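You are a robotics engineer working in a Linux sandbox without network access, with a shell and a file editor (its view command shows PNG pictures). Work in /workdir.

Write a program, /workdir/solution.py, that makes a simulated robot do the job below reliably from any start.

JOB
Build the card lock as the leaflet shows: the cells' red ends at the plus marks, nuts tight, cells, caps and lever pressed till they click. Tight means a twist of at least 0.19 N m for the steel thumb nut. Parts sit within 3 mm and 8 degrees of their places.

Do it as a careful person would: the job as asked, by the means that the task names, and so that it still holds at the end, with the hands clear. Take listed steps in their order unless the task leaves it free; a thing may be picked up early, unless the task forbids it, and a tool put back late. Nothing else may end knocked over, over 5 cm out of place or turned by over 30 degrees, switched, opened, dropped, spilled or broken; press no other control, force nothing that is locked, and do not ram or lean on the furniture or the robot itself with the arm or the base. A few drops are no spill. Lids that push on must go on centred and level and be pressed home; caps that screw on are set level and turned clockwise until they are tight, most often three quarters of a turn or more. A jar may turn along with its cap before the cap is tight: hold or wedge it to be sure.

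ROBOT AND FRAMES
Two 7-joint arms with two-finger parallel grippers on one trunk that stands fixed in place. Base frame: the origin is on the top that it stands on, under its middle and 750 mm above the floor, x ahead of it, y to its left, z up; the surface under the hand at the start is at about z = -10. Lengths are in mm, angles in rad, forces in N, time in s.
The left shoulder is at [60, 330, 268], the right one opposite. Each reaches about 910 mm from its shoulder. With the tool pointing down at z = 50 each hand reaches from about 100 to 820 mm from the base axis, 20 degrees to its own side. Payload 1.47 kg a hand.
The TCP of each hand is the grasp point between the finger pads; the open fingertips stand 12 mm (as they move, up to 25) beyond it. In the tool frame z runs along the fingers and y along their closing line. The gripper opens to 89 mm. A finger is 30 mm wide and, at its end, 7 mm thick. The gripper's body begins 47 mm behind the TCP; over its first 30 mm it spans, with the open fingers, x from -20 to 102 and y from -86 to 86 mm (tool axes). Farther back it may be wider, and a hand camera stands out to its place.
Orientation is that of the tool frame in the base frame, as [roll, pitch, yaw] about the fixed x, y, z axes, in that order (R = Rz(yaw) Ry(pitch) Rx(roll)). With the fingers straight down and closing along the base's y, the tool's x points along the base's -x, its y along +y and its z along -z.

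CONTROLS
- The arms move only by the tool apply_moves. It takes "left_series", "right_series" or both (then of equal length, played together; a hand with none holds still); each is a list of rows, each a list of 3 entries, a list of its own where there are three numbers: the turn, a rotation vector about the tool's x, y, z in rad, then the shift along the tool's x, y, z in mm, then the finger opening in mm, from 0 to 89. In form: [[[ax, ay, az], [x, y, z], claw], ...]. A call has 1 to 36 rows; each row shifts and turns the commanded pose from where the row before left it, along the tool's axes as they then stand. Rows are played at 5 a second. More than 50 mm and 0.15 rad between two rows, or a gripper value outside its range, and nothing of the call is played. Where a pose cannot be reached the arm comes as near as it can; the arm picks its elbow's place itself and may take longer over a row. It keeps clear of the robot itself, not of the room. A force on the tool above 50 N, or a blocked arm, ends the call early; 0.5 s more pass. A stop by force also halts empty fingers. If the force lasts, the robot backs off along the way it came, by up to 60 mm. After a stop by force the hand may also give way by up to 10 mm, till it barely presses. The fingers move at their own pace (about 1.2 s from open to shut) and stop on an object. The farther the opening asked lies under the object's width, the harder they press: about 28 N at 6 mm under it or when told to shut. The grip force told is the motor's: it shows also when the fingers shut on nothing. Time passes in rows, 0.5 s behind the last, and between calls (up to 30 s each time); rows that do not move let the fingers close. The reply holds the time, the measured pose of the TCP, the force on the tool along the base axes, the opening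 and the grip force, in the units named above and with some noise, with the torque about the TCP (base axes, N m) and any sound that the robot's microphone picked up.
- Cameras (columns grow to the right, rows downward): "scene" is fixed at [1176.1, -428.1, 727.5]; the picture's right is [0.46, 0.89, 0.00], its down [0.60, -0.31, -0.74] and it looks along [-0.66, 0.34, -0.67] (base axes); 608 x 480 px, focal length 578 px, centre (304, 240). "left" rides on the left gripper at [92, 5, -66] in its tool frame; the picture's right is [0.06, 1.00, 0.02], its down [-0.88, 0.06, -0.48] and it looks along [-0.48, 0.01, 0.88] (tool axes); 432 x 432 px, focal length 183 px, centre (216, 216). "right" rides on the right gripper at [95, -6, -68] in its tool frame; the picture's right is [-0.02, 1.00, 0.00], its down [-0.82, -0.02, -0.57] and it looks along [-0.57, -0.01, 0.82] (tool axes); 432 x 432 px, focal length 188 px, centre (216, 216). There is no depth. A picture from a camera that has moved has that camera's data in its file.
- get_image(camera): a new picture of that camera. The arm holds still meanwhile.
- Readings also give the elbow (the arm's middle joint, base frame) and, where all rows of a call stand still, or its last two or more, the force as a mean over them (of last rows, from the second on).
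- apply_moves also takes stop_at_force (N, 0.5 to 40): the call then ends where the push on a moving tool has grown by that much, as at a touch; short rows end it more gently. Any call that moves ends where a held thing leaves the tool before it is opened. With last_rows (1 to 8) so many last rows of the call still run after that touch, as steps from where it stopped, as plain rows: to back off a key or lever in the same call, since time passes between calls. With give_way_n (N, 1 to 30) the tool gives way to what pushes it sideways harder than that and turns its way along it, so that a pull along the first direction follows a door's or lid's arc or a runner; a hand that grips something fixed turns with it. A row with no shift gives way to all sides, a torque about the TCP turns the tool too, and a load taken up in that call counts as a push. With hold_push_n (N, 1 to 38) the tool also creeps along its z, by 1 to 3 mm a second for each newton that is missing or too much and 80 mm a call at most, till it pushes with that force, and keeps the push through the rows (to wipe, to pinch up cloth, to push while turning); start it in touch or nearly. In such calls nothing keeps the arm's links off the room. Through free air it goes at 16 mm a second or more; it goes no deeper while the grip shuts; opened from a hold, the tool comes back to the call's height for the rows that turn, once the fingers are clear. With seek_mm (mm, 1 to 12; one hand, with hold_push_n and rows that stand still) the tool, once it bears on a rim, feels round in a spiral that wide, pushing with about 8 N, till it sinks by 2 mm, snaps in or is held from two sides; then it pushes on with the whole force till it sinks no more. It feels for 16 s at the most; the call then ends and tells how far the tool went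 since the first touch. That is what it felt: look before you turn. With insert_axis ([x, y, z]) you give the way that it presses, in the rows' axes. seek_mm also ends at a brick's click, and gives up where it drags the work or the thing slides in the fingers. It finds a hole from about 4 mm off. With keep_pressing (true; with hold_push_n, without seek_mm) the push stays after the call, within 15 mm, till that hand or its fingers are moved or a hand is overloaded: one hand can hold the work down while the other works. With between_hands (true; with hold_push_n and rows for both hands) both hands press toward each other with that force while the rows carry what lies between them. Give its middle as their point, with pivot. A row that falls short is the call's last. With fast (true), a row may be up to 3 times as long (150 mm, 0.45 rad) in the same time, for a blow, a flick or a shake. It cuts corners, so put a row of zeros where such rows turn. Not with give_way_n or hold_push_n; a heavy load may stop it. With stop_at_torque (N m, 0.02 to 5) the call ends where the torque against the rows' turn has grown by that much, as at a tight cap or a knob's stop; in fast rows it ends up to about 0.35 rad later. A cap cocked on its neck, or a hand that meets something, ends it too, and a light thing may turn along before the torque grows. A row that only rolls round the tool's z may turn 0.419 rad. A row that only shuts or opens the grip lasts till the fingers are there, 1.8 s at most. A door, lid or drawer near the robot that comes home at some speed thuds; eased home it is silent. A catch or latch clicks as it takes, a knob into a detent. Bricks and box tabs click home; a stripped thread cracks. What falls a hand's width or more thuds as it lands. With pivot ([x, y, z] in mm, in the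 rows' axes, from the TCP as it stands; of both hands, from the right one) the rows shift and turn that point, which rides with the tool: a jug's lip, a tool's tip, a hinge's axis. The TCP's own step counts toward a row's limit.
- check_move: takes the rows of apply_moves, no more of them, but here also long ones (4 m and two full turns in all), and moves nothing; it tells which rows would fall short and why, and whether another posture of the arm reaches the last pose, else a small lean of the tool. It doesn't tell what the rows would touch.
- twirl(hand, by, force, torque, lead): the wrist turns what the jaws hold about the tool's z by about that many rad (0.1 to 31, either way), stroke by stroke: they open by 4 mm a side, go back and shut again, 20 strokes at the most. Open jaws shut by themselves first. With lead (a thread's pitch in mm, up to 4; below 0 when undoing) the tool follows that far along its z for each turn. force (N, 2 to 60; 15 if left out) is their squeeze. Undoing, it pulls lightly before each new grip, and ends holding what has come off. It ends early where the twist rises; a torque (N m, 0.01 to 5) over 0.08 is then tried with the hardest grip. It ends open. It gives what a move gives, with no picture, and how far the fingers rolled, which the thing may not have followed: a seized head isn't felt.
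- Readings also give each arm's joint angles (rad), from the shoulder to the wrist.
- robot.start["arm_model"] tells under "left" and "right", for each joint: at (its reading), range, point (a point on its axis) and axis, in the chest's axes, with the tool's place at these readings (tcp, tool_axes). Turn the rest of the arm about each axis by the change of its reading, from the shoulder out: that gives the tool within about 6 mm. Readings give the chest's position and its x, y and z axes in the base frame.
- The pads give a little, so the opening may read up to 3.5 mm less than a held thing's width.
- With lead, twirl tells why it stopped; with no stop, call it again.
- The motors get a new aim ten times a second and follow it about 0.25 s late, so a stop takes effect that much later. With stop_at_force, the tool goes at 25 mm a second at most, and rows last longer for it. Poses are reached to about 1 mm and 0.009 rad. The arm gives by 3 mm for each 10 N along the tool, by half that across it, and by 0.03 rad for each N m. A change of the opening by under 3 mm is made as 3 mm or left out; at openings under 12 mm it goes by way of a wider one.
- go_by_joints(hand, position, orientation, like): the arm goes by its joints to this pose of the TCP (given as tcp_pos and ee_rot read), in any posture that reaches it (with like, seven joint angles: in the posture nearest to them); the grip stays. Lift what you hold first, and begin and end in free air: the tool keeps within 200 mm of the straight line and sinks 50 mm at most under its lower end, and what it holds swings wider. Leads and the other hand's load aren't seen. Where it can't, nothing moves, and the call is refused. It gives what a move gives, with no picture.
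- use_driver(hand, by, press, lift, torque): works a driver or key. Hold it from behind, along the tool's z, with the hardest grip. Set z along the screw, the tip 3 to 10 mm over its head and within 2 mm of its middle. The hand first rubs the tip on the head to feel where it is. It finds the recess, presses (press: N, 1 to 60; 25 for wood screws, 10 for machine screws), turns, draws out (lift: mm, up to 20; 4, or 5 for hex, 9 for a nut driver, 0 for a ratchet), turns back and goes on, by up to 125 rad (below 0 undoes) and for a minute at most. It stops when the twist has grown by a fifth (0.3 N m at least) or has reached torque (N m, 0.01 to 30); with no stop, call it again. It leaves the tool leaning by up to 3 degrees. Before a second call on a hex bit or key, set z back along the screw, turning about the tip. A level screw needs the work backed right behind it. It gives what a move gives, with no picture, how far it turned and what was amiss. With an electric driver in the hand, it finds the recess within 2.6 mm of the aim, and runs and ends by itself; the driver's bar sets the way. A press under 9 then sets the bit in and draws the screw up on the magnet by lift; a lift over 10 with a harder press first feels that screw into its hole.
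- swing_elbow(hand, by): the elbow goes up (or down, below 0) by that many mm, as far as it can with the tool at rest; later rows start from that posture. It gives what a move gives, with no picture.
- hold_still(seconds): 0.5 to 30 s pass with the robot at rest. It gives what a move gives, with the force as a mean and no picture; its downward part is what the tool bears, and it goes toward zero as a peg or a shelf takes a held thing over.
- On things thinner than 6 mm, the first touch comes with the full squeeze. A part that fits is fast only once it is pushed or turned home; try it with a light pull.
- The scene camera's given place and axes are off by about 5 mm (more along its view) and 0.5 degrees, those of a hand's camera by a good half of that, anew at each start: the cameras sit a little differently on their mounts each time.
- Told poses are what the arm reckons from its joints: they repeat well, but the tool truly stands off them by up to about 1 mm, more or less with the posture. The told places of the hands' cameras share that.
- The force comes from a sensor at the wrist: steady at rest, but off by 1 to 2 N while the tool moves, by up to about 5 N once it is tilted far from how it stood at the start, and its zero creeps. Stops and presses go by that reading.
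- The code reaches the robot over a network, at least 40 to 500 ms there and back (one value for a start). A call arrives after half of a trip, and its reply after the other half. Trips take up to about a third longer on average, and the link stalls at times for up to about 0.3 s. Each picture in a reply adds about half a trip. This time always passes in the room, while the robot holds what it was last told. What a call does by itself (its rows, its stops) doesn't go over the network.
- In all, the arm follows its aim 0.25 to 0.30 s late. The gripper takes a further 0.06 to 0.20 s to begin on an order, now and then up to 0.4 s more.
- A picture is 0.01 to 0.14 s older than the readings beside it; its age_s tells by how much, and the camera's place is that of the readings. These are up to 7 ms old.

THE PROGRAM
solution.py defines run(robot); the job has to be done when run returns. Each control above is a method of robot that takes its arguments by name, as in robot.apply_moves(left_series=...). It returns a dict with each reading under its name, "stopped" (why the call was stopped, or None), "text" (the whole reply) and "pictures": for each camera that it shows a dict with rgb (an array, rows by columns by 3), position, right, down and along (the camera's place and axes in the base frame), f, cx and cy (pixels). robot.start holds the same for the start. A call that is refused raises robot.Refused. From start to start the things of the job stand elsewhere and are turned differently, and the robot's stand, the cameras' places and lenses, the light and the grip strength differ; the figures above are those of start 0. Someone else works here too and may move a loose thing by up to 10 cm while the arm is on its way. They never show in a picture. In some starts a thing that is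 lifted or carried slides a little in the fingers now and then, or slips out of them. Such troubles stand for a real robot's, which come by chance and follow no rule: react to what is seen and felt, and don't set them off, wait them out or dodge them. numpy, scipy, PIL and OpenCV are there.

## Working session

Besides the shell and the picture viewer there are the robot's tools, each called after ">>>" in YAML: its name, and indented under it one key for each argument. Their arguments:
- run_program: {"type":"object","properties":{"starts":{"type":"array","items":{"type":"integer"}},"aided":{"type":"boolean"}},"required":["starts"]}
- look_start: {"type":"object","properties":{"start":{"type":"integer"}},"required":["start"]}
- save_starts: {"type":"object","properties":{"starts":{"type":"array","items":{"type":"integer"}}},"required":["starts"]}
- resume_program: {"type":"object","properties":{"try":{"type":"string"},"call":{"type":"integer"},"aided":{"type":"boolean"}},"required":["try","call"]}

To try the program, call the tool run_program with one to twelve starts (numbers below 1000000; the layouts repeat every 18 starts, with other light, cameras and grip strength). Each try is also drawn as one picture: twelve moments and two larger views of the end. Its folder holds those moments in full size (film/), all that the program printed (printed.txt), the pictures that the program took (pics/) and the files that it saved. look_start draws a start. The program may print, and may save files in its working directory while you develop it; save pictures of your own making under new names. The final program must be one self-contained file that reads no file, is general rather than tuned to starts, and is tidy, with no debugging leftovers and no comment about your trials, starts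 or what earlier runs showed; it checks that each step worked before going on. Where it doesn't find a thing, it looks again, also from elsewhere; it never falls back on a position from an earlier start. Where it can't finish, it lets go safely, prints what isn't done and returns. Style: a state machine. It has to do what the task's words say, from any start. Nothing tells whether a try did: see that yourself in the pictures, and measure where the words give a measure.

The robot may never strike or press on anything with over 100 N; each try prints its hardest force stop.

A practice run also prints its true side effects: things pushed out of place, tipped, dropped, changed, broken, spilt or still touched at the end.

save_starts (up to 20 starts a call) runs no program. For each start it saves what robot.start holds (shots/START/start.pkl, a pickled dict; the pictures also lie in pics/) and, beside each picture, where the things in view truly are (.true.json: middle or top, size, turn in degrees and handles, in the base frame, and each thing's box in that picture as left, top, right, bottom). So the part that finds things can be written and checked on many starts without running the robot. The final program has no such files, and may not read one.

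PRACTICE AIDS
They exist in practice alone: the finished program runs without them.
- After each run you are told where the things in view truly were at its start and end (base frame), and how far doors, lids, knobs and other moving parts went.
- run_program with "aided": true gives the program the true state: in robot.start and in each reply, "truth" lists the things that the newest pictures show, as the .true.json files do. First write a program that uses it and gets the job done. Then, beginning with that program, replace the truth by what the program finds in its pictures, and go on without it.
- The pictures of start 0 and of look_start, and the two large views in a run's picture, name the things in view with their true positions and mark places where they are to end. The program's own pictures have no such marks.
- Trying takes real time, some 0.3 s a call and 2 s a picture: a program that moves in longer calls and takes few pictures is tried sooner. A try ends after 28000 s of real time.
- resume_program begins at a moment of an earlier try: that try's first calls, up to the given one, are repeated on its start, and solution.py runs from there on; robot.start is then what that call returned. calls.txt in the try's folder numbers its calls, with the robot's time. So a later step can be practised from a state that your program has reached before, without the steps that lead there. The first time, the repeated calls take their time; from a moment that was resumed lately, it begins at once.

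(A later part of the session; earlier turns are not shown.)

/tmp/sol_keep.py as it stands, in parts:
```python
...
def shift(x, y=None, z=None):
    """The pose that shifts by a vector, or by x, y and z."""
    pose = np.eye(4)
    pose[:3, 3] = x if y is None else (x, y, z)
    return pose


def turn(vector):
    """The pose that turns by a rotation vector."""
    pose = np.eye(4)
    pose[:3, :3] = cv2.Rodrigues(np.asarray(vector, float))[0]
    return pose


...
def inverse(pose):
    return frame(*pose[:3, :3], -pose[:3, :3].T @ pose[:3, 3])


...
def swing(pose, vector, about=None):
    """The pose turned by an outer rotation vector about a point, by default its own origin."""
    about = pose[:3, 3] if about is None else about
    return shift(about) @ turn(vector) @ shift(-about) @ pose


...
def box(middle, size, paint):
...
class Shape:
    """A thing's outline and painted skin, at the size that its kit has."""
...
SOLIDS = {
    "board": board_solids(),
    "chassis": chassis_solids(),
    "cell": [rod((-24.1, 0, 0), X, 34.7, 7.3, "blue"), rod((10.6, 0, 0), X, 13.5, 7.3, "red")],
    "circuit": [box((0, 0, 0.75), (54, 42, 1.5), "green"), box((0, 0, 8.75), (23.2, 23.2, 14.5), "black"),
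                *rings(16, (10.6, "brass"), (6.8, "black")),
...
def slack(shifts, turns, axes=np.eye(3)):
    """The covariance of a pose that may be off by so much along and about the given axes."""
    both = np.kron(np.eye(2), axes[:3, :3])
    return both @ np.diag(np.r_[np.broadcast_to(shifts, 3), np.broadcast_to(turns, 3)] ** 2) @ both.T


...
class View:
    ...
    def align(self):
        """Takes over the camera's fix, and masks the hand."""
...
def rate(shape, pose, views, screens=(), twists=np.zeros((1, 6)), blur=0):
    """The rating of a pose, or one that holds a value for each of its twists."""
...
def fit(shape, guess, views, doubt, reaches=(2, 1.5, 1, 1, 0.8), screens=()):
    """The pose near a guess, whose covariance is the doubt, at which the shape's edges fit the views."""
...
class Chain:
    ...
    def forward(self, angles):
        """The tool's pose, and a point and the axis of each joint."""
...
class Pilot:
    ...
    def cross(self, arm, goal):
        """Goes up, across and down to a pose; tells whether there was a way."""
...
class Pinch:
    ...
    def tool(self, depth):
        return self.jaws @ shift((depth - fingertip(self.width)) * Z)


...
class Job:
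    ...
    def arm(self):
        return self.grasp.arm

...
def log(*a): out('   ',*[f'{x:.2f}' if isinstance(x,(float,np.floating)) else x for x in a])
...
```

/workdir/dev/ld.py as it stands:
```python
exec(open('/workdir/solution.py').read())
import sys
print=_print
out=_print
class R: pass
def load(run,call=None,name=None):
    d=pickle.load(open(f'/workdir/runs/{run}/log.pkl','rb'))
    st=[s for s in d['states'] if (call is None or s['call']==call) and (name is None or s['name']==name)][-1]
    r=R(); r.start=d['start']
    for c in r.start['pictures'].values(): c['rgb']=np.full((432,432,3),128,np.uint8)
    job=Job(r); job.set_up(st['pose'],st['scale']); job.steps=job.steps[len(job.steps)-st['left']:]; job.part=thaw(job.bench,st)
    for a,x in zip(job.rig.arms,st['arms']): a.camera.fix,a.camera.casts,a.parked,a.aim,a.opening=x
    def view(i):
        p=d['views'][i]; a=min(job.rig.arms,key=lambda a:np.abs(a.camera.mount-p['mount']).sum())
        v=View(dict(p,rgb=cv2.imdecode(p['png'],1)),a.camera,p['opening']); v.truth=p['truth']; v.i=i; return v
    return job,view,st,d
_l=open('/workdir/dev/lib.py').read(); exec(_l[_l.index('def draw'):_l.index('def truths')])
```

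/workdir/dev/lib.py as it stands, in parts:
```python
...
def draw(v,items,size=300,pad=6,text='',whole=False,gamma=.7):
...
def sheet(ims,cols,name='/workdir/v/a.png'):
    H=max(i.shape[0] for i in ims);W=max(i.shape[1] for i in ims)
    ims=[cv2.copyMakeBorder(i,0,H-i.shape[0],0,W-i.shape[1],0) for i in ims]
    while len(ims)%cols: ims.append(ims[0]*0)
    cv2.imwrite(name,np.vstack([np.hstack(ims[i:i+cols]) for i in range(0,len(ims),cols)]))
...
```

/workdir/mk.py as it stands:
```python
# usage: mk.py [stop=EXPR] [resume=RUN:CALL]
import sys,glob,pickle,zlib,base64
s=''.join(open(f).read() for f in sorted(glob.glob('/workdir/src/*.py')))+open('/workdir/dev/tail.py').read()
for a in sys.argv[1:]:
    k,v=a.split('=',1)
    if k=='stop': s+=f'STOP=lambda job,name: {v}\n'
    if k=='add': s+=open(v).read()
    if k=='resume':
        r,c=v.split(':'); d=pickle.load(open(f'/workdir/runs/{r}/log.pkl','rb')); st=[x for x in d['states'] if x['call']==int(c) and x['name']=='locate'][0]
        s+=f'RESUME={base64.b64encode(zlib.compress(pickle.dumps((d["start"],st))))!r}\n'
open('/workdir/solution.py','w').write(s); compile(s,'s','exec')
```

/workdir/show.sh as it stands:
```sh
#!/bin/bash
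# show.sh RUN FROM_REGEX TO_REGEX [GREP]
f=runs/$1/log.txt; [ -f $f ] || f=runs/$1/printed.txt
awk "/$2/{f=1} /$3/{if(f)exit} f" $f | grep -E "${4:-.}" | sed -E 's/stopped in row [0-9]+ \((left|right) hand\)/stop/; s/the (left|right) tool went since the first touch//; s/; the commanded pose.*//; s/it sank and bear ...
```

>>> resume_program:
  try: "017_start9"
  call: 91

```text
start 9: the program ran to its end; ended at 121 s after 3 calls; force stops 0; side effects: none; picture: runs/019_start9/film.png
truly, at the start (base frame, mm): spring cassette middle [500.0, -23.0, 17.0], turned 72.0 degrees; square spindle middle [434.0, -229.0, 34.0], turned -69.0 degrees; clutch motor middle [315.0, 19.0, 19.0], turned 41.0 degrees; reader circuit middle [359.0, -268.0, 17.0], turned -120.0 degrees; bronze lock cover middle [205.0, 184.0, 23.0], turned 81.0 degrees; lock cell middle [489.0, 322.0, 16.0], turned 85.0 degrees; lock cell middle [483.0, 230.0, 16.0], turned -99.0 degrees; lock cell middle [417.0, 347.0, 16.0], turned 81.0 degrees; lock cell middle [410.0, 259.0, 16.0], turned 84.0 degrees; steel thumb nut middle [343.0, 333.0, 16.0], turned -141.0 degrees; steel thumb nut middle [344.0, 250.0, 16.0], turned 138.0 degrees; round reader cap middle [300.0, 404.0, 7.0], turned -170.0 degrees; green signal lens middle [163.0, 22.0, 4.0], turned -142.0 degrees; door lever middle [152.0, -189.0, 14.0], turned -158.0 degrees; card lock leaflet middle [649.0, -19.0, 126.0], turned -95.0 degrees; lock chassis middle [394.0, 41.0, 46.0], turned -95.0 degrees
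truly, at the end (base frame, mm): spring cassette middle [500.0, -23.0, 17.0], turned 72.0 degrees; square spindle middle [434.0, -229.0, 34.0], turned -69.0 degrees; clutch motor middle [315.0, 19.0, 19.0], turned 41.0 degrees; reader circuit middle [359.0, -268.0, 17.0], turned -120.0 degrees; bronze lock cover middle [205.0, 184.0, 23.0], turned 81.0 degrees; lock cell middle [489.0, 322.0, 16.0], turned 85.0 degrees; lock cell middle [483.0, 230.0, 16.0], turned -99.0 degrees; lock cell middle [417.0, 347.0, 16.0], turned 81.0 degrees; lock cell middle [410.0, 259.0, 16.0], turned 84.0 degrees; steel thumb nut middle [343.0, 333.0, 16.0], turned -141.0 degrees; steel thumb nut middle [344.0, 250.0, 16.0], turned 138.0 degrees; round reader cap middle [300.0, 404.0, 7.0], turned -170.0 degrees; door lever middle [152.0, -189.0, 14.0], turned -158.0 degrees; card lock board middle [351.0, 45.0, 16.0], turned -95.0 degrees; lock chassis middle [394.0, 41.0, 46.0], turned -95.0 degrees
start 117.2 [161.2, 49.2, 111.7] [-3.14, -0.3, 1.571] [0.049, -0.468, 1.216, 2.538, 0.36, 1.103, 2.519] [-57.9, 286.9, 538.2] [-0.913, -0.56, -0.003, 2.265, -0.005, 1.438, -0.014] [250.4, -579.9, 327.8] None
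left 118.7 [161.4, 49.3, 111.5] [-3.14, -0.302, 1.569] [0.754, -0.187, 0.525, 2.55, 0.002, 1.044, 2.826] [34.8, 318.0, 564.0] [-0.913, -0.56, -0.003, 2.265, -0.005, 1.438, -0.014] [250.5, -579.9, 327.8] None
time_s: 118.7

left 119.7 [161.4, 49.2, 111.6] [-3.14, -0.302, 1.569] [0.752, -0.188, 0.527, 2.55, 0.003, 1.044, 2.826] [34.8, 318.0, 564.0] [-0.913, -0.56, -0.003, 2.265, -0.005, 1.438, -0.014] [250.5, -579.9, 327.9] None
time_s: 119.7

right 120.7 [161.4, 49.2, 111.6] [-3.14, -0.302, 1.569] [0.752, -0.188, 0.527, 2.55, 0.003, 1.044, 2.826] [34.8, 318.0, 564.0] [-0.913, -0.56, -0.003, 2.265, -0.005, 1.438, -0.014] [250.5, -579.9, 327.9] None
time_s: 120.7
```

```bash
cd /workdir && export OMP_NUM_THREADS=1 && python mk.py && cat > dev/tjoint.py <<'E'
exec(open('/workdir/dev/ld.py').read())
job,view,st,d=load(sys.argv[1],None,'take_stock')
b=job.bench; shape=b.shapes['chassis']
N=st['nview']
Q=[r for c,r,q in d['drift']]
V=[]
for i in range(N):
    v=view(i); a=[a for a in job.rig.arms if a.camera is v.camera][0]
    if i<2: q=np.array(d['start'][a.side+'_joint angles'])
    else: q=min(Q,key=lambda q:np.abs((a.chain.forward(q)[0]-v.tool)*[100,100,100,1]).sum())
    T,P,A=a.chain.forward(q); v.q=q; v.P=P; v.A=A; v.arm=a; v.told0=v.told.copy()
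    if rate(shape,b.pose,[v]).share>.3: V.append(v)
def solve(V,sj,allV):
    pose,scale=b.pose,b.scale
    arms=job.rig.arms
    off={a:np.zeros(7) for a in arms}
    for a,x in zip(arms,st['arms']): a.camera.fix=x[0]
    def upd():
        for v in allV:
            T=np.eye(4)
            for p,ax,o in zip(v.P,v.A,off[v.arm]): T=T@swing(np.eye(4),ax*o,p)
            v.told=T@v.told0; v.tool=v.told@inverse(v.camera.mount); v.align()
    upd()
    wobble=slack(0.3,0.001)*W
    for reach in (12,6,6,3,3,1.5,1,1,.8,.8,.8):
        shape=Shape(SOLIDS['chassis'],scale)
        pri=np.r_[10,10,10,.1,.02,[3,3,3,.01,.01,.01]*2,[sj]*14]**-2.
        normal=np.diag(pri); pull=np.zeros(len(normal)); pull[17:]=-pri[17:]*np.r_[off[arms[0]],off[arms[1]]]
        for v in V:
            points,rates,offsets,weights=(v.match_pieces if reach>2 else v.match)(shape,pose,reach)
            ar=points-pose[:3,3]
            own=-np.c_[rates@v.pose[:3,:3],np.cross(points-v.eye,rates)@v.pose[:3,:3]]
            J=-np.column_stack([np.cross(points-p,rates)@ax for p,ax in zip(v.P,v.A)])
            table=np.column_stack([rates,np.cross(ar,rates)[:,2],(ar*rates).sum(1),*[own*(a is v.arm) for a in arms],*[J*(a is v.arm) for a in arms],offsets])
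            shared=(own.T*weights)@table
            sums=(table.T*weights)@table-shared.T@np.linalg.solve((own.T*weights)@own+np.linalg.inv(wobble),shared)
            normal+=sums[:-1,:-1]; pull+=sums[:-1,-1]
        step=np.linalg.solve(normal,pull)
        pose,scale=shift(step[:3])@swing(pose,step[3]*Z),scale*(1+step[4])
        for a,t,o in zip(arms,step[5:17].reshape(2,6),step[17:].reshape(2,7)):
            a.camera.fix=a.camera.fix@shift(t[:3])@turn(t[3:]); off[a]+=o
        upd()
    print('sj',sj,pose[:3,3],scale,*[off[a]*1000 for a in arms])
    print(' '.join(f"{v.i}{v.arm.side[0]}:{rate(shape,pose,[v]).edges*100:.0f}" for v in allV))
    return pose
W=1
print([t['centre'] for t in V[2].truth if 'chassis' in t['name']])
print('free  '+' '.join(f"{v.i}{v.arm.side[0]}:{rate(shape,fit(shape,b.pose,[v],slack(3,0.02),(3,2,2,1.5,1,1,0.8)),[v]).edges*100:.0f}" for v in V))
first=[v for v in V if v.i<[s for s in d['states'] if s['name']=='take_stock'][0]['nview']]
solve(first,1e-6,V)
solve(first,.004,V)
W=.2
solve(first,.004,V)
if len(V)>len(first): solve(V,.004,V)
E
python dev/tjoint.py 017_start9; python dev/tjoint.py 017_start13
```

```text
[[394.0, 41.0, 46.0]]
free  0l:38 1r:46 2l:50 3l:54 4l:46 5l:54 6l:52 7r:46 8r:48 9r:42 10r:48 11r:49 12r:50 13r:52 14r:49 15r:46 27l:42 28l:49 31l:5 32l:13 35l:16 39l:12 40l:24 41l:22 42l:13 43l:10 44r:52 45r:45 46r:40 49r:45 50r:46 51r:40 52r:40 54r:42 56l:45 61l:49 62l:43 63l:47 64l:50 68r:38 70r:40 71r:38 72r:38 73r:38 79l:36 80l:33 81l:42 82l:38 88l:36 89l:34 90l:28 91l:40 97l:33 98l:35 99l:31 100l:30 101l:19 102l:20 103l:30 104r:32 105r:19 106r:31 107r:31 108r:30 109r:32 110r:17 111r:31 113l:28 114l:27 115l:27 116l:25 117l:36 118l:33 119r:32 121r:22 124l:38 125l:38 126l:35 127l:21 128l:28 129l:41 130l:35 131l:43 132l:40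 139l:9 140l:17 141l:25 142l:36 144l:11 145r:28 146r:29 147r:25 150r:26 151r:30 152r:23 153r:26 155r:28 157r:30 158r:28 159r:33 160l:27 162l:25 163l:21 172l:36 176l:33 178r:23 179r:28 181r:31 182r:27 183r:28 185r:24 186r:25 192r:32 193r:33 194r:30 195r:29 196r:29 197r:31 198r:32 199r:33 200r:26 203r:30 204r:22 205r:29 206r:27 207r:26 208r:29 209r:20 210r:21 211r:25 212r:25 213r:29 215r:26 216r:30 224l:27 225l:32 226l:38 227l:39 229l:28 230l:32 231l:33 238l:34 239l:37 241l:27 242l:30 243l:27 244r:28 246r:35 247r:26 248r:24 249r:28
sj 1e-06 [394.55  41.64   8.84] 0.9634503615235722 [ 0.  0.  0.  0.  0.  0. -0.] [-0. -0. -0. -0. -0. -0. -0.]
0l:23 1r:44 2l:35 3l:48 4l:40 5l:42 6l:48 7r:43 8r:47 9r:37 10r:47 11r:47 12r:48 13r:51 14r:47 15r:46 27l:40 28l:13 31l:5 32l:13 35l:13 39l:8 40l:16 41l:14 42l:11 43l:10 44r:51 45r:39 46r:39 49r:44 50r:43 51r:39 52r:36 54r:41 56l:27 61l:26 62l:29 63l:27 64l:32 68r:28 70r:39 71r:36 72r:37 73r:37 79l:24 80l:25 81l:22 82l:18 88l:25 89l:25 90l:16 91l:32 97l:28 98l:28 99l:23 100l:18 101l:16 102l:22 103l:19 104r:27 105r:17 106r:28 107r:26 108r:26 109r:24 110r:16 111r:27 113l:28 114l:27 115l:26 116l:25 117l:28 118l:21 119r:31 121r:22 124l:37 125l:36 126l:29 127l:18 128l:27 129l:42 130l:33 131l:43 132l:39 139l:6 140l:12 141l:23 142l:23 144l:10 145r:26 146r:24 147r:23 150r:25 151r:27 152r:21 153r:25 155r:27 157r:30 158r:27 159r:30 160l:22 162l:18 163l:21 172l:26 176l:29 178r:21 179r:22 181r:30 182r:25 183r:24 185r:23 186r:24 192r:31 193r:32 194r:27 195r:28 196r:26 197r:30 198r:32 199r:30 200r:24 203r:23 204r:17 205r:27 206r:25 207r:25 208r:25 209r:17 210r:18 211r:23 212r:23 213r:26 215r:25 216r:30 224l:21 225l:29 226l:29 227l:36 229l:21 230l:27 231l:31 238l:27 239l:27 241l:22 242l:26 243l:20 244r:26 246r:32 247r:23 248r:21 249r:26
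sj 0.004 [393.8   40.87   8.78] 0.9617381358865336 [ 0.43  7.61  2.46 -4.7  -0.83  4.74  0.04] [-0.47 -0.09 -0.16  0.74  0.1   1.5   0.02]
0l:38 1r:45 2l:49 3l:51 4l:46 5l:53 6l:52 7r:45 8r:48 9r:42 10r:47 11r:48 12r:50 13r:51 14r:46 15r:46 27l:44 28l:49 31l:38 32l:42 35l:44 39l:48 40l:45 41l:45 42l:50 43l:47 44r:52 45r:43 46r:40 49r:44 50r:45 51r:39 52r:38 54r:42 56l:43 61l:48 62l:41 63l:46 64l:44 68r:36 70r:40 71r:28 72r:35 73r:35 79l:38 80l:39 81l:39 82l:34 88l:34 89l:34 90l:32 91l:37 97l:35 98l:34 99l:37 100l:33 101l:31 102l:24 103l:27 104r:30 105r:18 106r:30 107r:28 108r:28 109r:30 110r:16 111r:30 113l:25 114l:21 115l:27 116l:21 117l:36 118l:33 119r:33 121r:23 124l:36 125l:35 126l:35 127l:31 128l:26 129l:38 130l:31 131l:39 132l:37 139l:23 140l:21 141l:24 142l:11 144l:24 145r:27 146r:26 147r:23 150r:24 151r:28 152r:21 153r:26 155r:29 157r:28 158r:27 159r:30 160l:28 162l:20 163l:23 172l:38 176l:28 178r:21 179r:22 181r:27 182r:24 183r:25 185r:22 186r:23 192r:30 193r:32 194r:26 195r:28 196r:24 197r:30 198r:30 199r:31 200r:24 203r:24 204r:18 205r:27 206r:27 207r:25 208r:24 209r:18 210r:21 211r:24 212r:23 213r:27 215r:27 216r:28 224l:25 225l:32 226l:35 227l:37 229l:26 230l:31 231l:31 238l:35 239l:35 241l:26 242l:30 243l:31 244r:28 246r:31 247r:23 248r:22 249r:27
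sj 0.004 [394.01  40.91   8.73] 0.9619099774092299 [-0.01  7.79  2.89 -5.56 -1.31  5.5   0.11] [-0.2  -0.42 -0.26  0.58 -0.67  1.27  0.08]
0l:40 1r:45 2l:50 3l:51 4l:46 5l:54 6l:52 7r:46 8r:48 9r:42 10r:47 11r:49 12r:50 13r:51 14r:48 15r:46 27l:44 28l:50 31l:37 32l:41 35l:42 39l:46 40l:48 41l:47 42l:52 43l:48 44r:51 45r:44 46r:40 49r:44 50r:45 51r:40 52r:39 54r:41 56l:41 61l:48 62l:44 63l:46 64l:49 68r:36 70r:40 71r:29 72r:35 73r:33 79l:40 80l:42 81l:39 82l:37 88l:34 89l:34 90l:35 91l:39 97l:34 98l:34 99l:36 100l:37 101l:32 102l:25 103l:29 104r:31 105r:19 106r:31 107r:29 108r:29 109r:29 110r:16 111r:29 113l:26 114l:21 115l:27 116l:21 117l:36 118l:35 119r:33 121r:23 124l:37 125l:36 126l:35 127l:32 128l:26 129l:38 130l:31 131l:38 132l:37 139l:27 140l:26 141l:28 142l:11 144l:27 145r:27 146r:26 147r:24 150r:24 151r:28 152r:22 153r:26 155r:29 157r:28 158r:27 159r:30 160l:29 162l:20 163l:23 172l:39 176l:27 178r:21 179r:21 181r:30 182r:25 183r:25 185r:22 186r:23 192r:30 193r:32 194r:26 195r:29 196r:26 197r:30 198r:30 199r:32 200r:24 203r:27 204r:18 205r:27 206r:27 207r:25 208r:26 209r:18 210r:22 211r:23 212r:23 213r:27 215r:27 216r:29 224l:25 225l:31 226l:34 227l:35 229l:26 230l:30 231l:31 238l:34 239l:36 241l:25 242l:30 243l:31 244r:28 246r:31 247r:24 248r:23 249r:27
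sj 0.004 [394.32  40.7    9.03] 0.9624730423692252 [-0.93  7.57  3.73 -6.24 -1.66  5.88 -0.09] [-1.02 -1.05  0.73  0.65 -1.94  1.07 -0.02]
0l:40 1r:46 2l:50 3l:51 4l:45 5l:52 6l:51 7r:46 8r:47 9r:42 10r:46 11r:48 12r:49 13r:51 14r:48 15r:47 27l:42 28l:47 31l:38 32l:43 35l:45 39l:49 40l:46 41l:45 42l:52 43l:48 44r:49 45r:42 46r:40 49r:44 50r:45 51r:39 52r:38 54r:40 56l:44 61l:49 62l:40 63l:47 64l:49 68r:37 70r:40 71r:36 72r:36 73r:35 79l:38 80l:38 81l:39 82l:37 88l:34 89l:34 90l:36 91l:39 97l:33 98l:35 99l:38 100l:36 101l:31 102l:27 103l:29 104r:32 105r:24 106r:31 107r:31 108r:31 109r:32 110r:16 111r:31 113l:28 114l:24 115l:27 116l:23 117l:36 118l:36 119r:31 121r:22 124l:39 125l:38 126l:35 127l:33 128l:27 129l:42 130l:32 131l:41 132l:40 139l:27 140l:31 141l:34 142l:11 144l:29 145r:27 146r:28 147r:24 150r:25 151r:28 152r:22 153r:27 155r:28 157r:28 158r:28 159r:31 160l:29 162l:21 163l:22 172l:44 176l:27 178r:23 179r:25 181r:29 182r:26 183r:27 185r:22 186r:23 192r:32 193r:33 194r:27 195r:30 196r:28 197r:31 198r:31 199r:32 200r:25 203r:27 204r:20 205r:28 206r:27 207r:26 208r:29 209r:18 210r:21 211r:23 212r:23 213r:26 215r:27 216r:29 224l:27 225l:32 226l:38 227l:37 229l:27 230l:32 231l:31 238l:36 239l:38 241l:26 242l:30 243l:32 244r:28 246r:32 247r:24 248r:23 249r:27
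[[408.0, -11.0, 46.0]]
free  0l:37 1r:46 2l:40 3l:40 4l:42 5l:46 6l:44 7r:42 8r:44 9r:42 10r:44 11r:44 12r:42 13r:49 14r:45 17r:45 18r:49 19r:48 20r:47 22r:49 34l:38 35l:43 36l:42
sj 1e-06 [407.8  -11.24   9.75] 0.9277529551335025 [-0. -0. -0. -0. -0. -0. -0.] [ 0.  0.  0.  0.  0.  0. -0.]
0l:36 1r:44 2l:38 3l:39 4l:39 5l:46 6l:41 7r:38 8r:34 9r:36 10r:37 11r:43 12r:40 13r:48 14r:41 17r:44 18r:49 19r:46 20r:46 22r:46 34l:37 35l:43 36l:41
sj 0.004 [407.15 -11.71  10.63] 0.9277858112371276 [-0.31 -0.24  0.24 -0.5   1.78  1.07  0.04] [-0.58  0.94  0.1   1.27  0.75  2.11 -0.  ]
0l:36 1r:43 2l:40 3l:39 4l:41 5l:46 6l:44 7r:42 8r:44 9r:43 10r:43 11r:41 12r:42 13r:48 14r:42 17r:45 18r:51 19r:48 20r:46 22r:48 34l:35 35l:42 36l:42
sj 0.004 [407.44 -11.44  10.61] 0.927978955160974 [-0.61 -0.15  0.08 -0.8   1.16  1.31  0.05] [-0.47  0.63  0.17  0.76  0.38  1.9  -0.04]
0l:36 1r:44 2l:40 3l:40 4l:41 5l:46 6l:44 7r:42 8r:44 9r:43 10r:43 11r:42 12r:42 13r:48 14r:42 17r:46 18r:50 19r:48 20r:46 22r:48 34l:37 35l:43 36l:42
```

```bash
cd /workdir && export OMP_NUM_THREADS=1 && cat > /tmp/t.py <<'E'
exec(open('/workdir/dev/ld.py').read())
job,view,st,d=load('017_start13')
b=job.bench
for i in range(107,115):
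    v=view(i); print(i,v.tool[:3,3],[(t['name'][-7:],t['centre'],t['yaw']) for t in v.truth if 'chassis' in t['name'] or 'circuit' in t['name'] or 'cover' in t['name']])
sheet([draw(view(i),[],400,whole=True,text=str(i)) for i in range(109,115)],3)
E
python /tmp/t.py; sed -n 490,507p runs/017_start13/calls.txt | tr '\n' ';'
```

```text
107 [397.85 -50.74 115.01] [('circuit', [383.0, -30.0, 51.0], -36.0), ('k cover', [188.0, -163.0, 19.0], -93.0), ('chassis', [403.0, -13.0, 46.0], -86.0)]
108 [331.88 -35.42  95.65] [('circuit', [383.0, -30.0, 51.0], -36.0), ('k cover', [188.0, -163.0, 19.0], -93.0), ('chassis', [403.0, -13.0, 46.0], -86.0)]
109 [ 185.23 -105.48  139.92] [('circuit', [383.0, -30.0, 51.0], -36.0), ('k cover', [188.0, -163.0, 19.0], -93.0), ('chassis', [403.0, -13.0, 46.0], -86.0)]
110 [ 132.1  -121.23  139.52] [('circuit', [383.0, -30.0, 51.0], -36.0), ('k cover', [188.0, -163.0, 19.0], -93.0), ('chassis', [403.0, -13.0, 46.0], -86.0)]
111 [ 286.2  -194.18  129.07] [('circuit', [383.0, -30.0, 51.0], -36.0), ('k cover', [188.0, -163.0, 19.0], -93.0), ('chassis', [403.0, -13.0, 46.0], -86.0)]
112 [ 189.99 -163.82   80.27] [('circuit', [383.0, -30.0, 51.0], -36.0), ('k cover', [188.0, -163.0, 19.0], -93.0), ('chassis', [403.0, -13.0, 46.0], -86.0)]
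113 [ 189.79 -162.73   60.69] [('circuit', [384.0, -30.0, 51.0], -35.0), ('k cover', [189.0, -162.0, 35.0], -92.0), ('chassis', [405.0, -12.0, 46.0], -86.0)]
114 [403.96 -14.49 146.51] [('circuit', [384.0, -30.0, 51.0], -35.0), ('k cover', [404.0, -12.0, 121.0], -85.0), ('chassis', [405.0, -12.0, 46.0], -86.0)]
490 762.5 s apply_moves;491 762.7 s get_image;492 764.3 s check_move;493 767.7 s apply_moves;494 767.9 s check_move;495 773.7 s apply_moves;496 773.9 s check_move;497 774.0 s get_image;498 775.6 s apply_moves;499 779.0 s apply_moves;500 781.0 s apply_moves;501 782.5 s apply_moves;502 782.6 s get_image;503 782.9 s check_move;504 784.2 s apply_moves;505 786.4 s apply_moves;506 786.6 s get_image;
```

View /workdir/v/a.png

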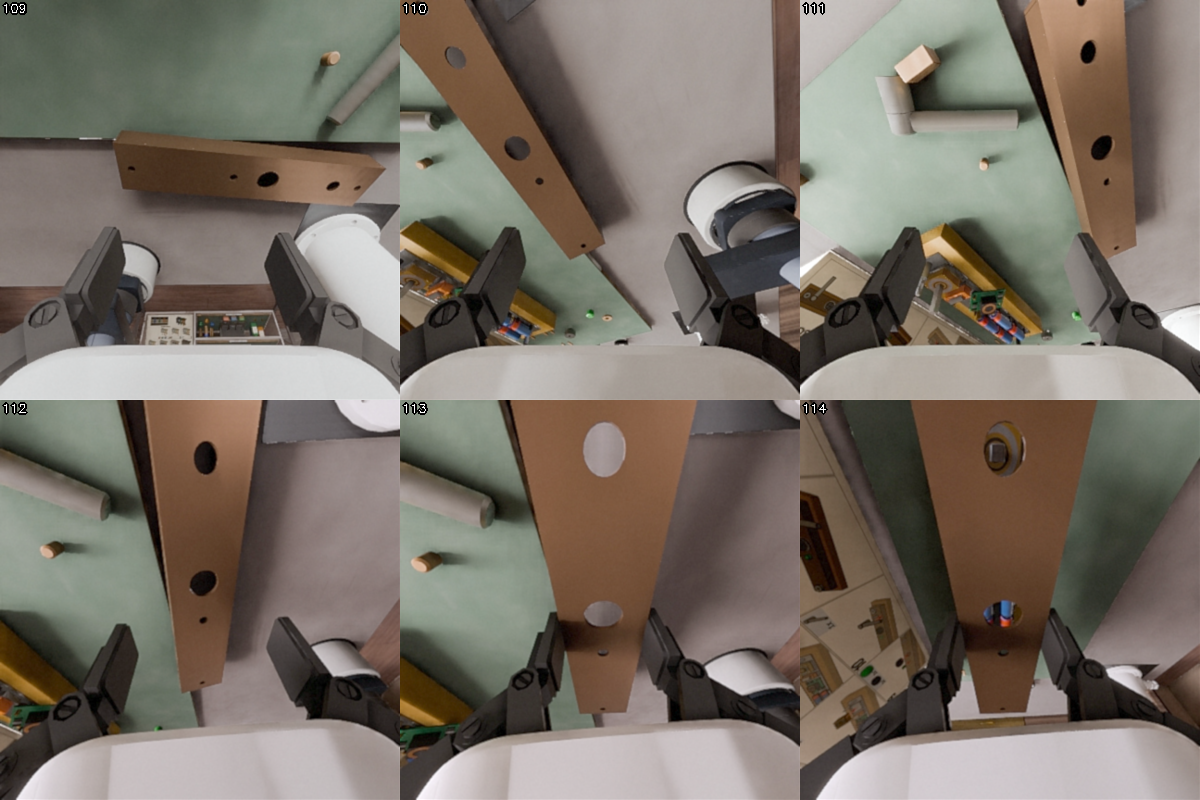

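View /workdir/runs/017_start13/film.png

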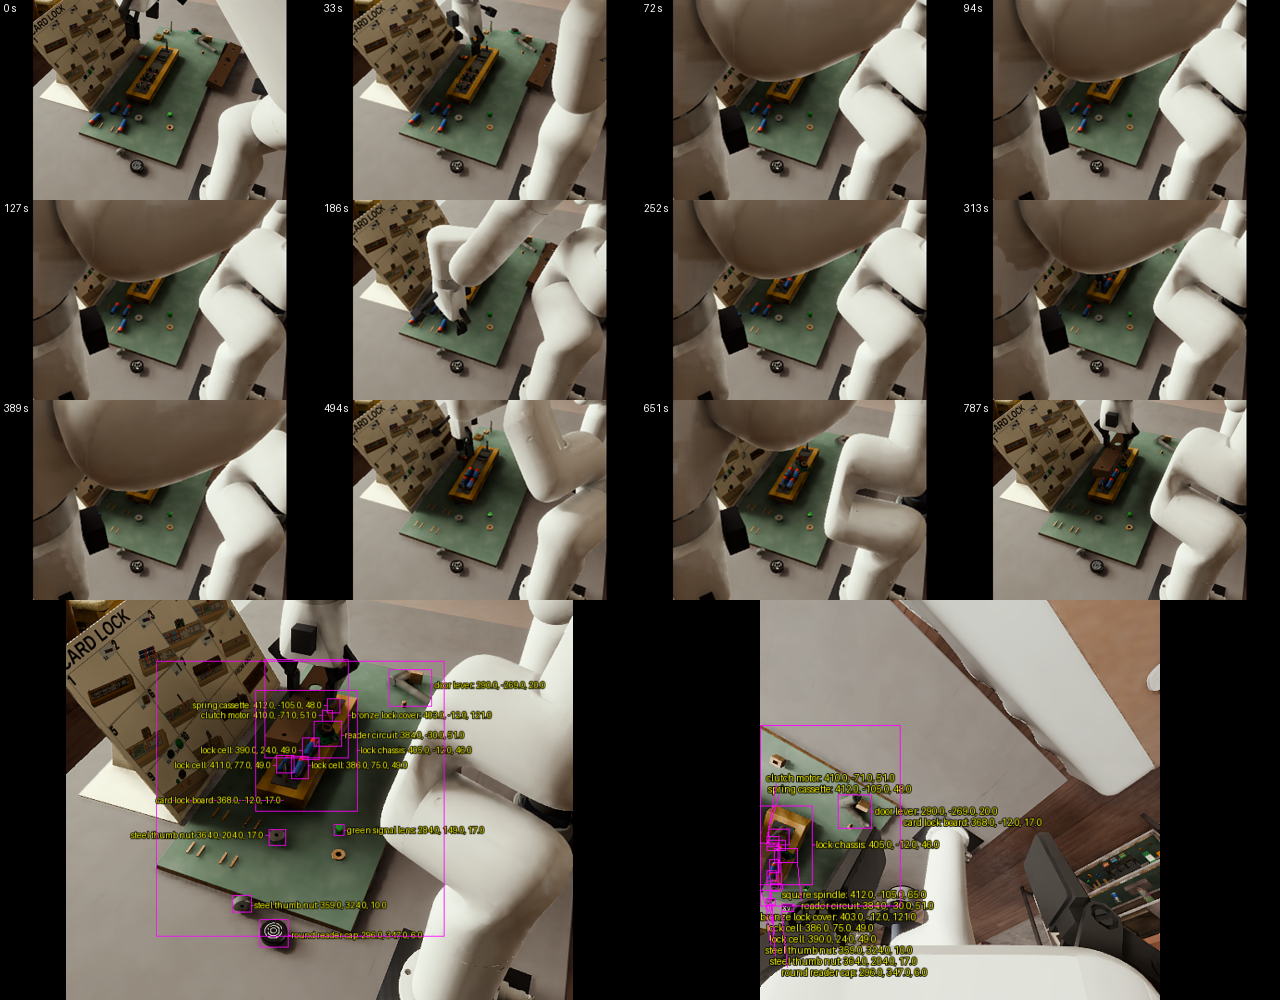

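```bash
cd /workdir && export OMP_NUM_THREADS=1 && cat > dev/moves.py <<'E'
# moves.py RUN [names...] : when things truly moved
import pickle,sys,numpy as np
d=pickle.load(open(f'/workdir/runs/{sys.argv[1]}/log.pkl','rb')); last={}
for i,v in enumerate(d['views']):
    for t in v['truth']:
        if any(n in t['name'] for n in sys.argv[2:]):
            x=np.r_[t['centre'],t['yaw'],t['tilt']]
            if t['name'] not in last or np.abs(last[t['name']]-x).max()>1.5: print('v',i,t['name'],x); last[t['name']]=x
E
python dev/moves.py 017_start13 chassis circuit leaflet; ./show.sh 017_start13 'locate circuit' 'locate motor'
```

```text
v 2 reader circuit [ 373. -357.   13. -135.   13.]
v 2 lock chassis [408. -11.  46. -88.   0.]
v 12 card lock leaflet [637.  27. 132. -86.   0.]
v 62 lock chassis [403. -13.  46. -86.   0.]
v 77 reader circuit [ 372. -357.   33. -134.   13.]
v 78 reader circuit [405. -32.  79. -86.   0.]
v 79 reader circuit [404. -32.  61. -86.   1.]
v 80 reader circuit [405. -32.  52. -86.   0.]
v 89 reader circuit [383. -30.  51. -36.  14.]
v 113 lock chassis [405. -12.  46. -86.   0.]
[315 t496 cpu105 v73] locate circuit
 close 20 circuit [373.6 -357.1 12.8] z [0.01 -0.23 0.97] <m0.52 e0.52 p0.78 s0.99> err [0.6 -0.1 -0.2] tilt 13 yaw -135.0
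 close 20 circuit [373.5 -357.1 12.8] z [0.01 -0.24 0.97] <m0.52 e0.51 p0.78 s1.00> err [0.5 -0.1 -0.2] tilt 13 yaw -135.0
[326 t513 cpu106 v76] choose_grasp circuit
 grasp True right 1.47 tilt 0.24/0.00 [0. 0. 4.78] 18.00 10.00
[329 t516 cpu107 v76] pick circuit
 pregrasp [-0.08 0.37 0.06] <m0.54 e0.54 p0.75 s1.00>
 left -0.30 width 0.87 28.0 [0.4 -0.5 0.1]
 hold v77 [0.48 0.5] [0.1 0.5 0.1] [0.4 0.2 -0.3] [-0.1 0.6 0.5] [-0.1 1.1 -1.5] err [-0.4 -0.3 0.4]
[335 t525 cpu107 v78] carry circuit
 hold v78 [0.48 0.51] [-0.1 -0.1 0.1] [0. -0.2 -0.] [-0.4 -0.3 0.5] [0.3 0.1 -0.3] err [-0.4 0.2 1.2]
 track 0 [-0.31 0.27] 0.14 0.44
[340 t531 cpu108 v79] insert circuit
 hold v79 [0.42 0.46] [0.1 0. -0.1] [0. -0. -0.] [0.2 -0.1 -0.1] [0.3 0.5 -0.7] err [-0.1 -0.6 0.8]
 track 0 [0.18 0.11] -0.03 0.46
 land [0. 0. 0.] -> [0.4 0. -0.69] [-0.07 -0.07 0.19] [-0.7 -0.6 3.2] a touch in row 8; it went on from row 10
[346 t540 cpu108 v80] fasten circuit
[346 t540 cpu108 v80] inspect circuit
 track 0 [-0.26 0.28] -0.04 0.42
 SEAT circuit [0.4 0.47 0.18] 0.43 <m0.52 e0.53 p0.71 s0.99> True
 seat circuit [405.5 -31.5 51.9] z [0. -0. 1.] <m0.52 e0.53 p0.71 s0.99> err [0.5 0.5 -0.1] tilt 0 yaw -86.0
```

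```bash
cd /workdir && export OMP_NUM_THREADS=1 && cat > /tmp/t.py <<'E'
exec(open('/workdir/dev/ld.py').read())
job,view,st,d=load('017_start13',393,'inspect')
b=job.bench
S=b.lock.pose@shift(45,0,40)
sh=Shape([box((0,0,0),(100,60,10),'')])
sheet([draw(view(i),[(sh,S)],430,text=str(i)) for i in (82,87,88,89,90)]+[draw(view(i),[],430,whole=True,text=str(i)) for i in (61,)],3)
for i in range(82,91): print(i,[(t['centre'],t['yaw']) for t in view(i).truth if 'circuit' in t['name']],view(i).tool[:3,3])
E
python /tmp/t.py; sed -n 383,401p runs/017_start13/calls.txt | tr '\n' ';'; grep -B14 -A3 'v62\]' runs/017_start13/log.txt | cut -c1-200 | head -40
```

```text
383 602.8 s get_image;384 604.9 s apply_moves;385 605.0 s get_image;386 606.8 s apply_moves;387 609.2 s apply_moves;388 610.5 s apply_moves;389 612.8 s apply_moves;390 614.1 s apply_moves;391 617.0 s apply_moves;392 618.3 s apply_moves;393 620.2 s apply_moves;394 620.5 s check_move;395 622.9 s apply_moves;396 624.8 s apply_moves;397 624.9 s get_image;398 625.1 s check_move;399 627.8 s apply_moves;400 627.9 s get_image;401 629.5 s check_move;[228 t346 cpu99 v58] choose_grasp cell
    grasp True right 0.81 tilt 0.00/0.00 [-0.  0. -4.] 18.00 10.00
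    MISS 232 [-0.55  1.53  1.4 ] [-0.09  0.26 -0.3 ]
[233 t356 cpu99 v58] pick cell
    pregrasp [0.3  0.24 0.02] <m0.37 e0.44 p0.48 s1.00>
    left -0.22 width -0.85 28.2 [2.2 0.  2.9]
    hold v59 [0.3  0.34] [0.3 0.1 0.5] [ 0.   0.1 -0. ] [-1.   0.2  1.9] [ 0.1 -0.5 -0. ] err [-0.2 -0.8  0.2]
[239 t364 cpu99 v60] carry cell
    hold v60 [0.4  0.39] [-0.1  0.1 -0.1] [-0.  -0.1  0.1] [-1.5 -0.2 -2.2] [ -0.1 -12.4   0.4] err [-0.2  0.1 -0.1]
    track 0 [ 0.66 -0.36] 0.03 0.51
[244 t369 cpu99 v61] insert cell
    hold v61 [0.32 0.34] [-0.  -0.1  0. ] [-0.  -0.1  0.1] [-0.2 -0.5 -0.5] [-0. -3.  1.] err [-0.9 -0.6  0.5]
    track 0 [-0.08  0.12] 0.00 0.53
    land [0. 0. 0.] -> [ 0.38 -0.37  5.6 ] [0.05 0.2  0.04] [-0.5 -1.3  2.6] a touch in row 6; it went on from row 13
[250 t379 cpu100 v62] fasten cell
[250 t379 cpu100 v62] press cell
    touch [0.13 0.31 5.99] [0.1 0.  0.3] stopped in row 10 (right hand)
    SOUND 255 apply_moves snap
    push 14 [2.03 0.41 0.49] [ 0.01 -0.09 -0.33] [-1.7 -4.8 16. ] heard: snap
[256 t388 cpu100 v62] inspect cell
    track 0 [ 0.15 -0.04] 0.02 0.08
    track 3 [ 1.63 -4.46] 1.86 0.39
    SEAT cell [ 0.25  0.08 -0.01] 0.26 <m0.47 e0.50 p0.76 s0.86> TrueTraceback (most recent call last):
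  File "/tmp/t.py", line 5, in <module>
    sh=Shape([box((0,0,0),(100,60,10),'')])
  File "<string>", line 209, in __init__
    return _nx.concatenate(arrs, 0, dtype=dtype, casting=casting)
           ~~~~~~~~~~~~~~~^^^^^^^^^^^^^^^^^^^^^^^^^^^^^^^^^^^^^^^
ValueError: need at least one array to concatenate
```

View /workdir/v/a.png

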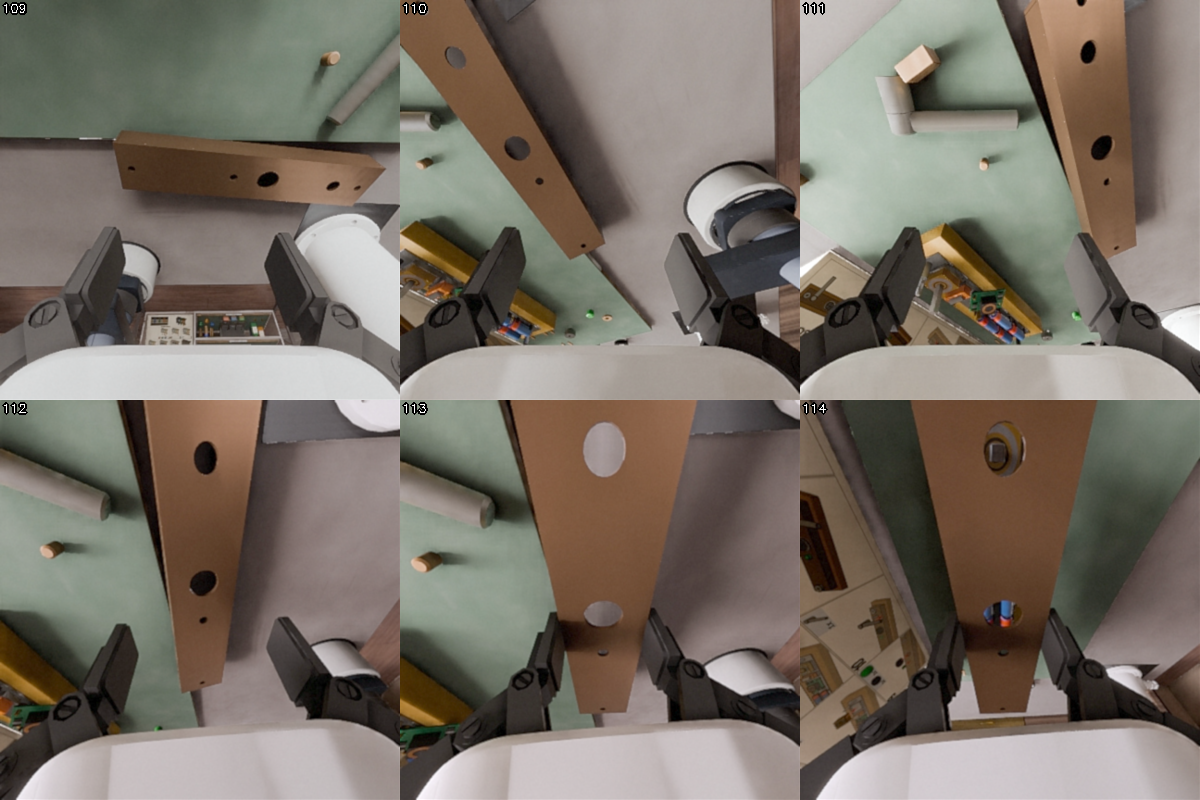

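```bash
cd /workdir && export OMP_NUM_THREADS=1 && sed -i "s/(100,60,10),''/(100,60,10),'red'/" /tmp/t.py && python /tmp/t.py
```

```text
82 [([405.0, -32.0, 52.0], -86.0)] [478.1   22.97  73.46]
83 [([405.0, -32.0, 52.0], -86.0)] [516.74 -99.23  69.04]
84 [([405.0, -32.0, 52.0], -86.0)] [521.12 -41.7   91.32]
85 [([405.0, -32.0, 52.0], -86.0)] [489.12 -78.37  84.33]
86 [([405.0, -32.0, 52.0], -86.0)] [489.41 -79.35  64.13]
87 [([405.0, -32.0, 52.0], -86.0)] [407.32 -71.29 109.18]
88 [([405.0, -32.0, 52.0], -86.0)] [406.33 -72.11  85.2 ]
89 [([383.0, -30.0, 51.0], -36.0)] [458.44 -57.92 104.59]
90 [([383.0, -30.0, 51.0], -36.0)] [473.53 -23.43  84.5 ]
```

View /workdir/v/a.png

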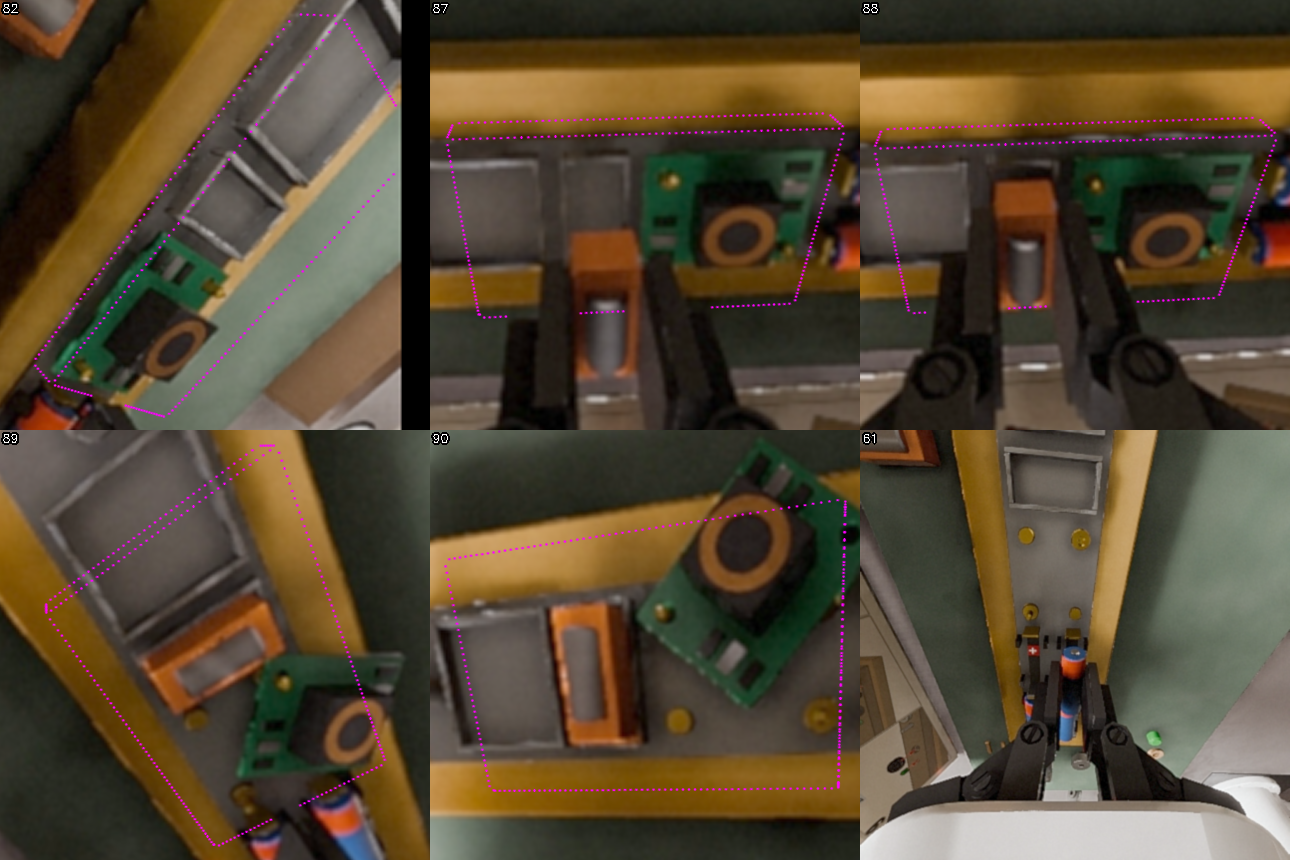

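```bash
cd /workdir && sed -n 244,257p runs/017_start13/calls.txt | tr '\n' ';'; cat > solution.py <<'E'
import numpy as np
def run(robot):
    s='left' if robot.start['left_grip_width']<30 else 'right'
    def show(t,r): print(t,r['time_s'],r[s+'_tcp_pos'],r[s+'_grip_width'],r[s+'_ft_force'],r.get('stopped'),[(t['name'][-7:],t['centre'],t['yaw'],t['tilt']) for t in r.get('truth',[]) if 'chassis' in t['name'] or 'circuit' in t['name'] or 'board' in t['name']])
    show('start',robot.start)
    w=robot.start[s+'_grip_width']+10
    Z=[0,0,0]
    show('open',robot.apply_moves(**{s+'_series':[[Z,Z,w]]}))
    robot.get_image(camera=s)
    show('up',robot.apply_moves(**{s+'_series':[[Z,[0,0,-1.5],w]]+[[Z,[0,0,-8.75],w]]*4+[[Z,Z,w]]}))
    robot.get_image(camera=s)
E
```

```text
244 369.3 s get_image;245 371.1 s apply_moves;246 371.2 s get_image;247 372.9 s apply_moves;248 375.5 s apply_moves;249 376.8 s apply_moves;250 378.6 s apply_moves;251 378.9 s check_move;252 379.9 s apply_moves;253 381.4 s apply_moves;254 384.1 s apply_moves;255 386.7 s apply_moves;256 388.2 s apply_moves;257 388.3 s check_move;
```

>>> resume_program:
  try: "017_start13"
  call: 248
  aided: true

```text
start 13: the program ran to its end; ended at 379 s after 4 calls; force stops 0; side effects: none; picture: runs/020_start13/film.png
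truly, at the start (base frame, mm): spring cassette middle [492.0, -235.0, 18.0], turned -3.0 degrees; square spindle middle [468.0, -311.0, 34.0], turned -28.0 degrees; clutch motor middle [489.0, -79.0, 20.0], turned 95.0 degrees; reader circuit middle [373.0, -357.0, 13.0], turned -135.0 degrees; bronze lock cover middle [188.0, -163.0, 19.0], turned -93.0 degrees; lock cell middle [485.0, 259.0, 17.0], turned 79.0 degrees; lock cell middle [452.0, 195.0, 17.0], turned -87.0 degrees; lock cell middle [395.0, 248.0, 17.0], turned 97.0 degrees; lock cell middle [413.0, 188.0, 17.0], turned -84.0 degrees; steel thumb nut middle [359.0, 324.0, 10.0], turned 39.0 degrees; steel thumb nut middle [363.0, 203.0, 17.0], turned 29.0 degrees; round reader cap middle [296.0, 347.0, 6.0], turned 57.0 degrees; green signal lens middle [283.0, 149.0, 17.0], turned 114.0 degrees; door lever middle [288.0, -269.0, 20.0], turned 154.0 degrees; lock chassis middle [408.0, -11.0, 46.0], turned -88.0 degrees; card lock board middle [366.0, -13.0, 17.0], turned -88.0 degrees
truly, at the end (base frame, mm): spring cassette middle [492.0, -235.0, 18.0], turned -3.0 degrees; clutch motor middle [489.0, -79.0, 20.0], turned 95.0 degrees; bronze lock cover middle [188.0, -163.0, 19.0], turned -93.0 degrees; lock cell middle [485.0, 259.0, 17.0], turned 79.0 degrees; lock cell middle [417.0, 78.0, 49.0], turned -87.0 degrees; lock cell middle [392.0, 77.0, 49.0], turned -87.0 degrees; lock cell middle [394.0, 25.0, 55.0], turned -87.0 degrees; steel thumb nut middle [359.0, 324.0, 10.0], turned 39.0 degrees; steel thumb nut middle [363.0, 203.0, 17.0], turned 30.0 degrees; round reader cap middle [296.0, 347.0, 6.0], turned 57.0 degrees; green signal lens middle [283.0, 149.0, 17.0], turned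 114.0 degrees; lock chassis middle [408.0, -11.0, 46.0], turned -88.0 degrees; card lock board middle [366.0, -13.0, 17.0], turned -88.0 degrees; card lock leaflet middle [637.0, 27.0, 132.0], turned -86.0 degrees
start 375.5 [394.9, 26.1, 77.1] 12.7 [-0.5, -1.3, 2.6] None [('circuit', [373.0, -357.0, 13.0], -135.0, 13), ('chassis', [408.0, -11.0, 46.0], -88.0, 0), ('k board', [366.0, -13.0, 17.0], -88.0, 0)]
open 376.8 [394.9, 26.2, 75.9] 22.8 [0.1, -0.4, 0.1] None [('circuit', [373.0, -357.0, 13.0], -135.0, 13), ('chassis', [408.0, -11.0, 46.0], -88.0, 0), ('k board', [366.0, -13.0, 17.0], -88.0, 0)]
up 378.8 [394.4, 27.1, 112.3] 22.8 [0.1, 0.0, 0.2] None [('circuit', [373.0, -357.0, 13.0], -135.0, 13), ('chassis', [408.0, -11.0, 46.0], -88.0, 0), ('k board', [366.0, -13.0, 17.0], -88.0, 0)]
```

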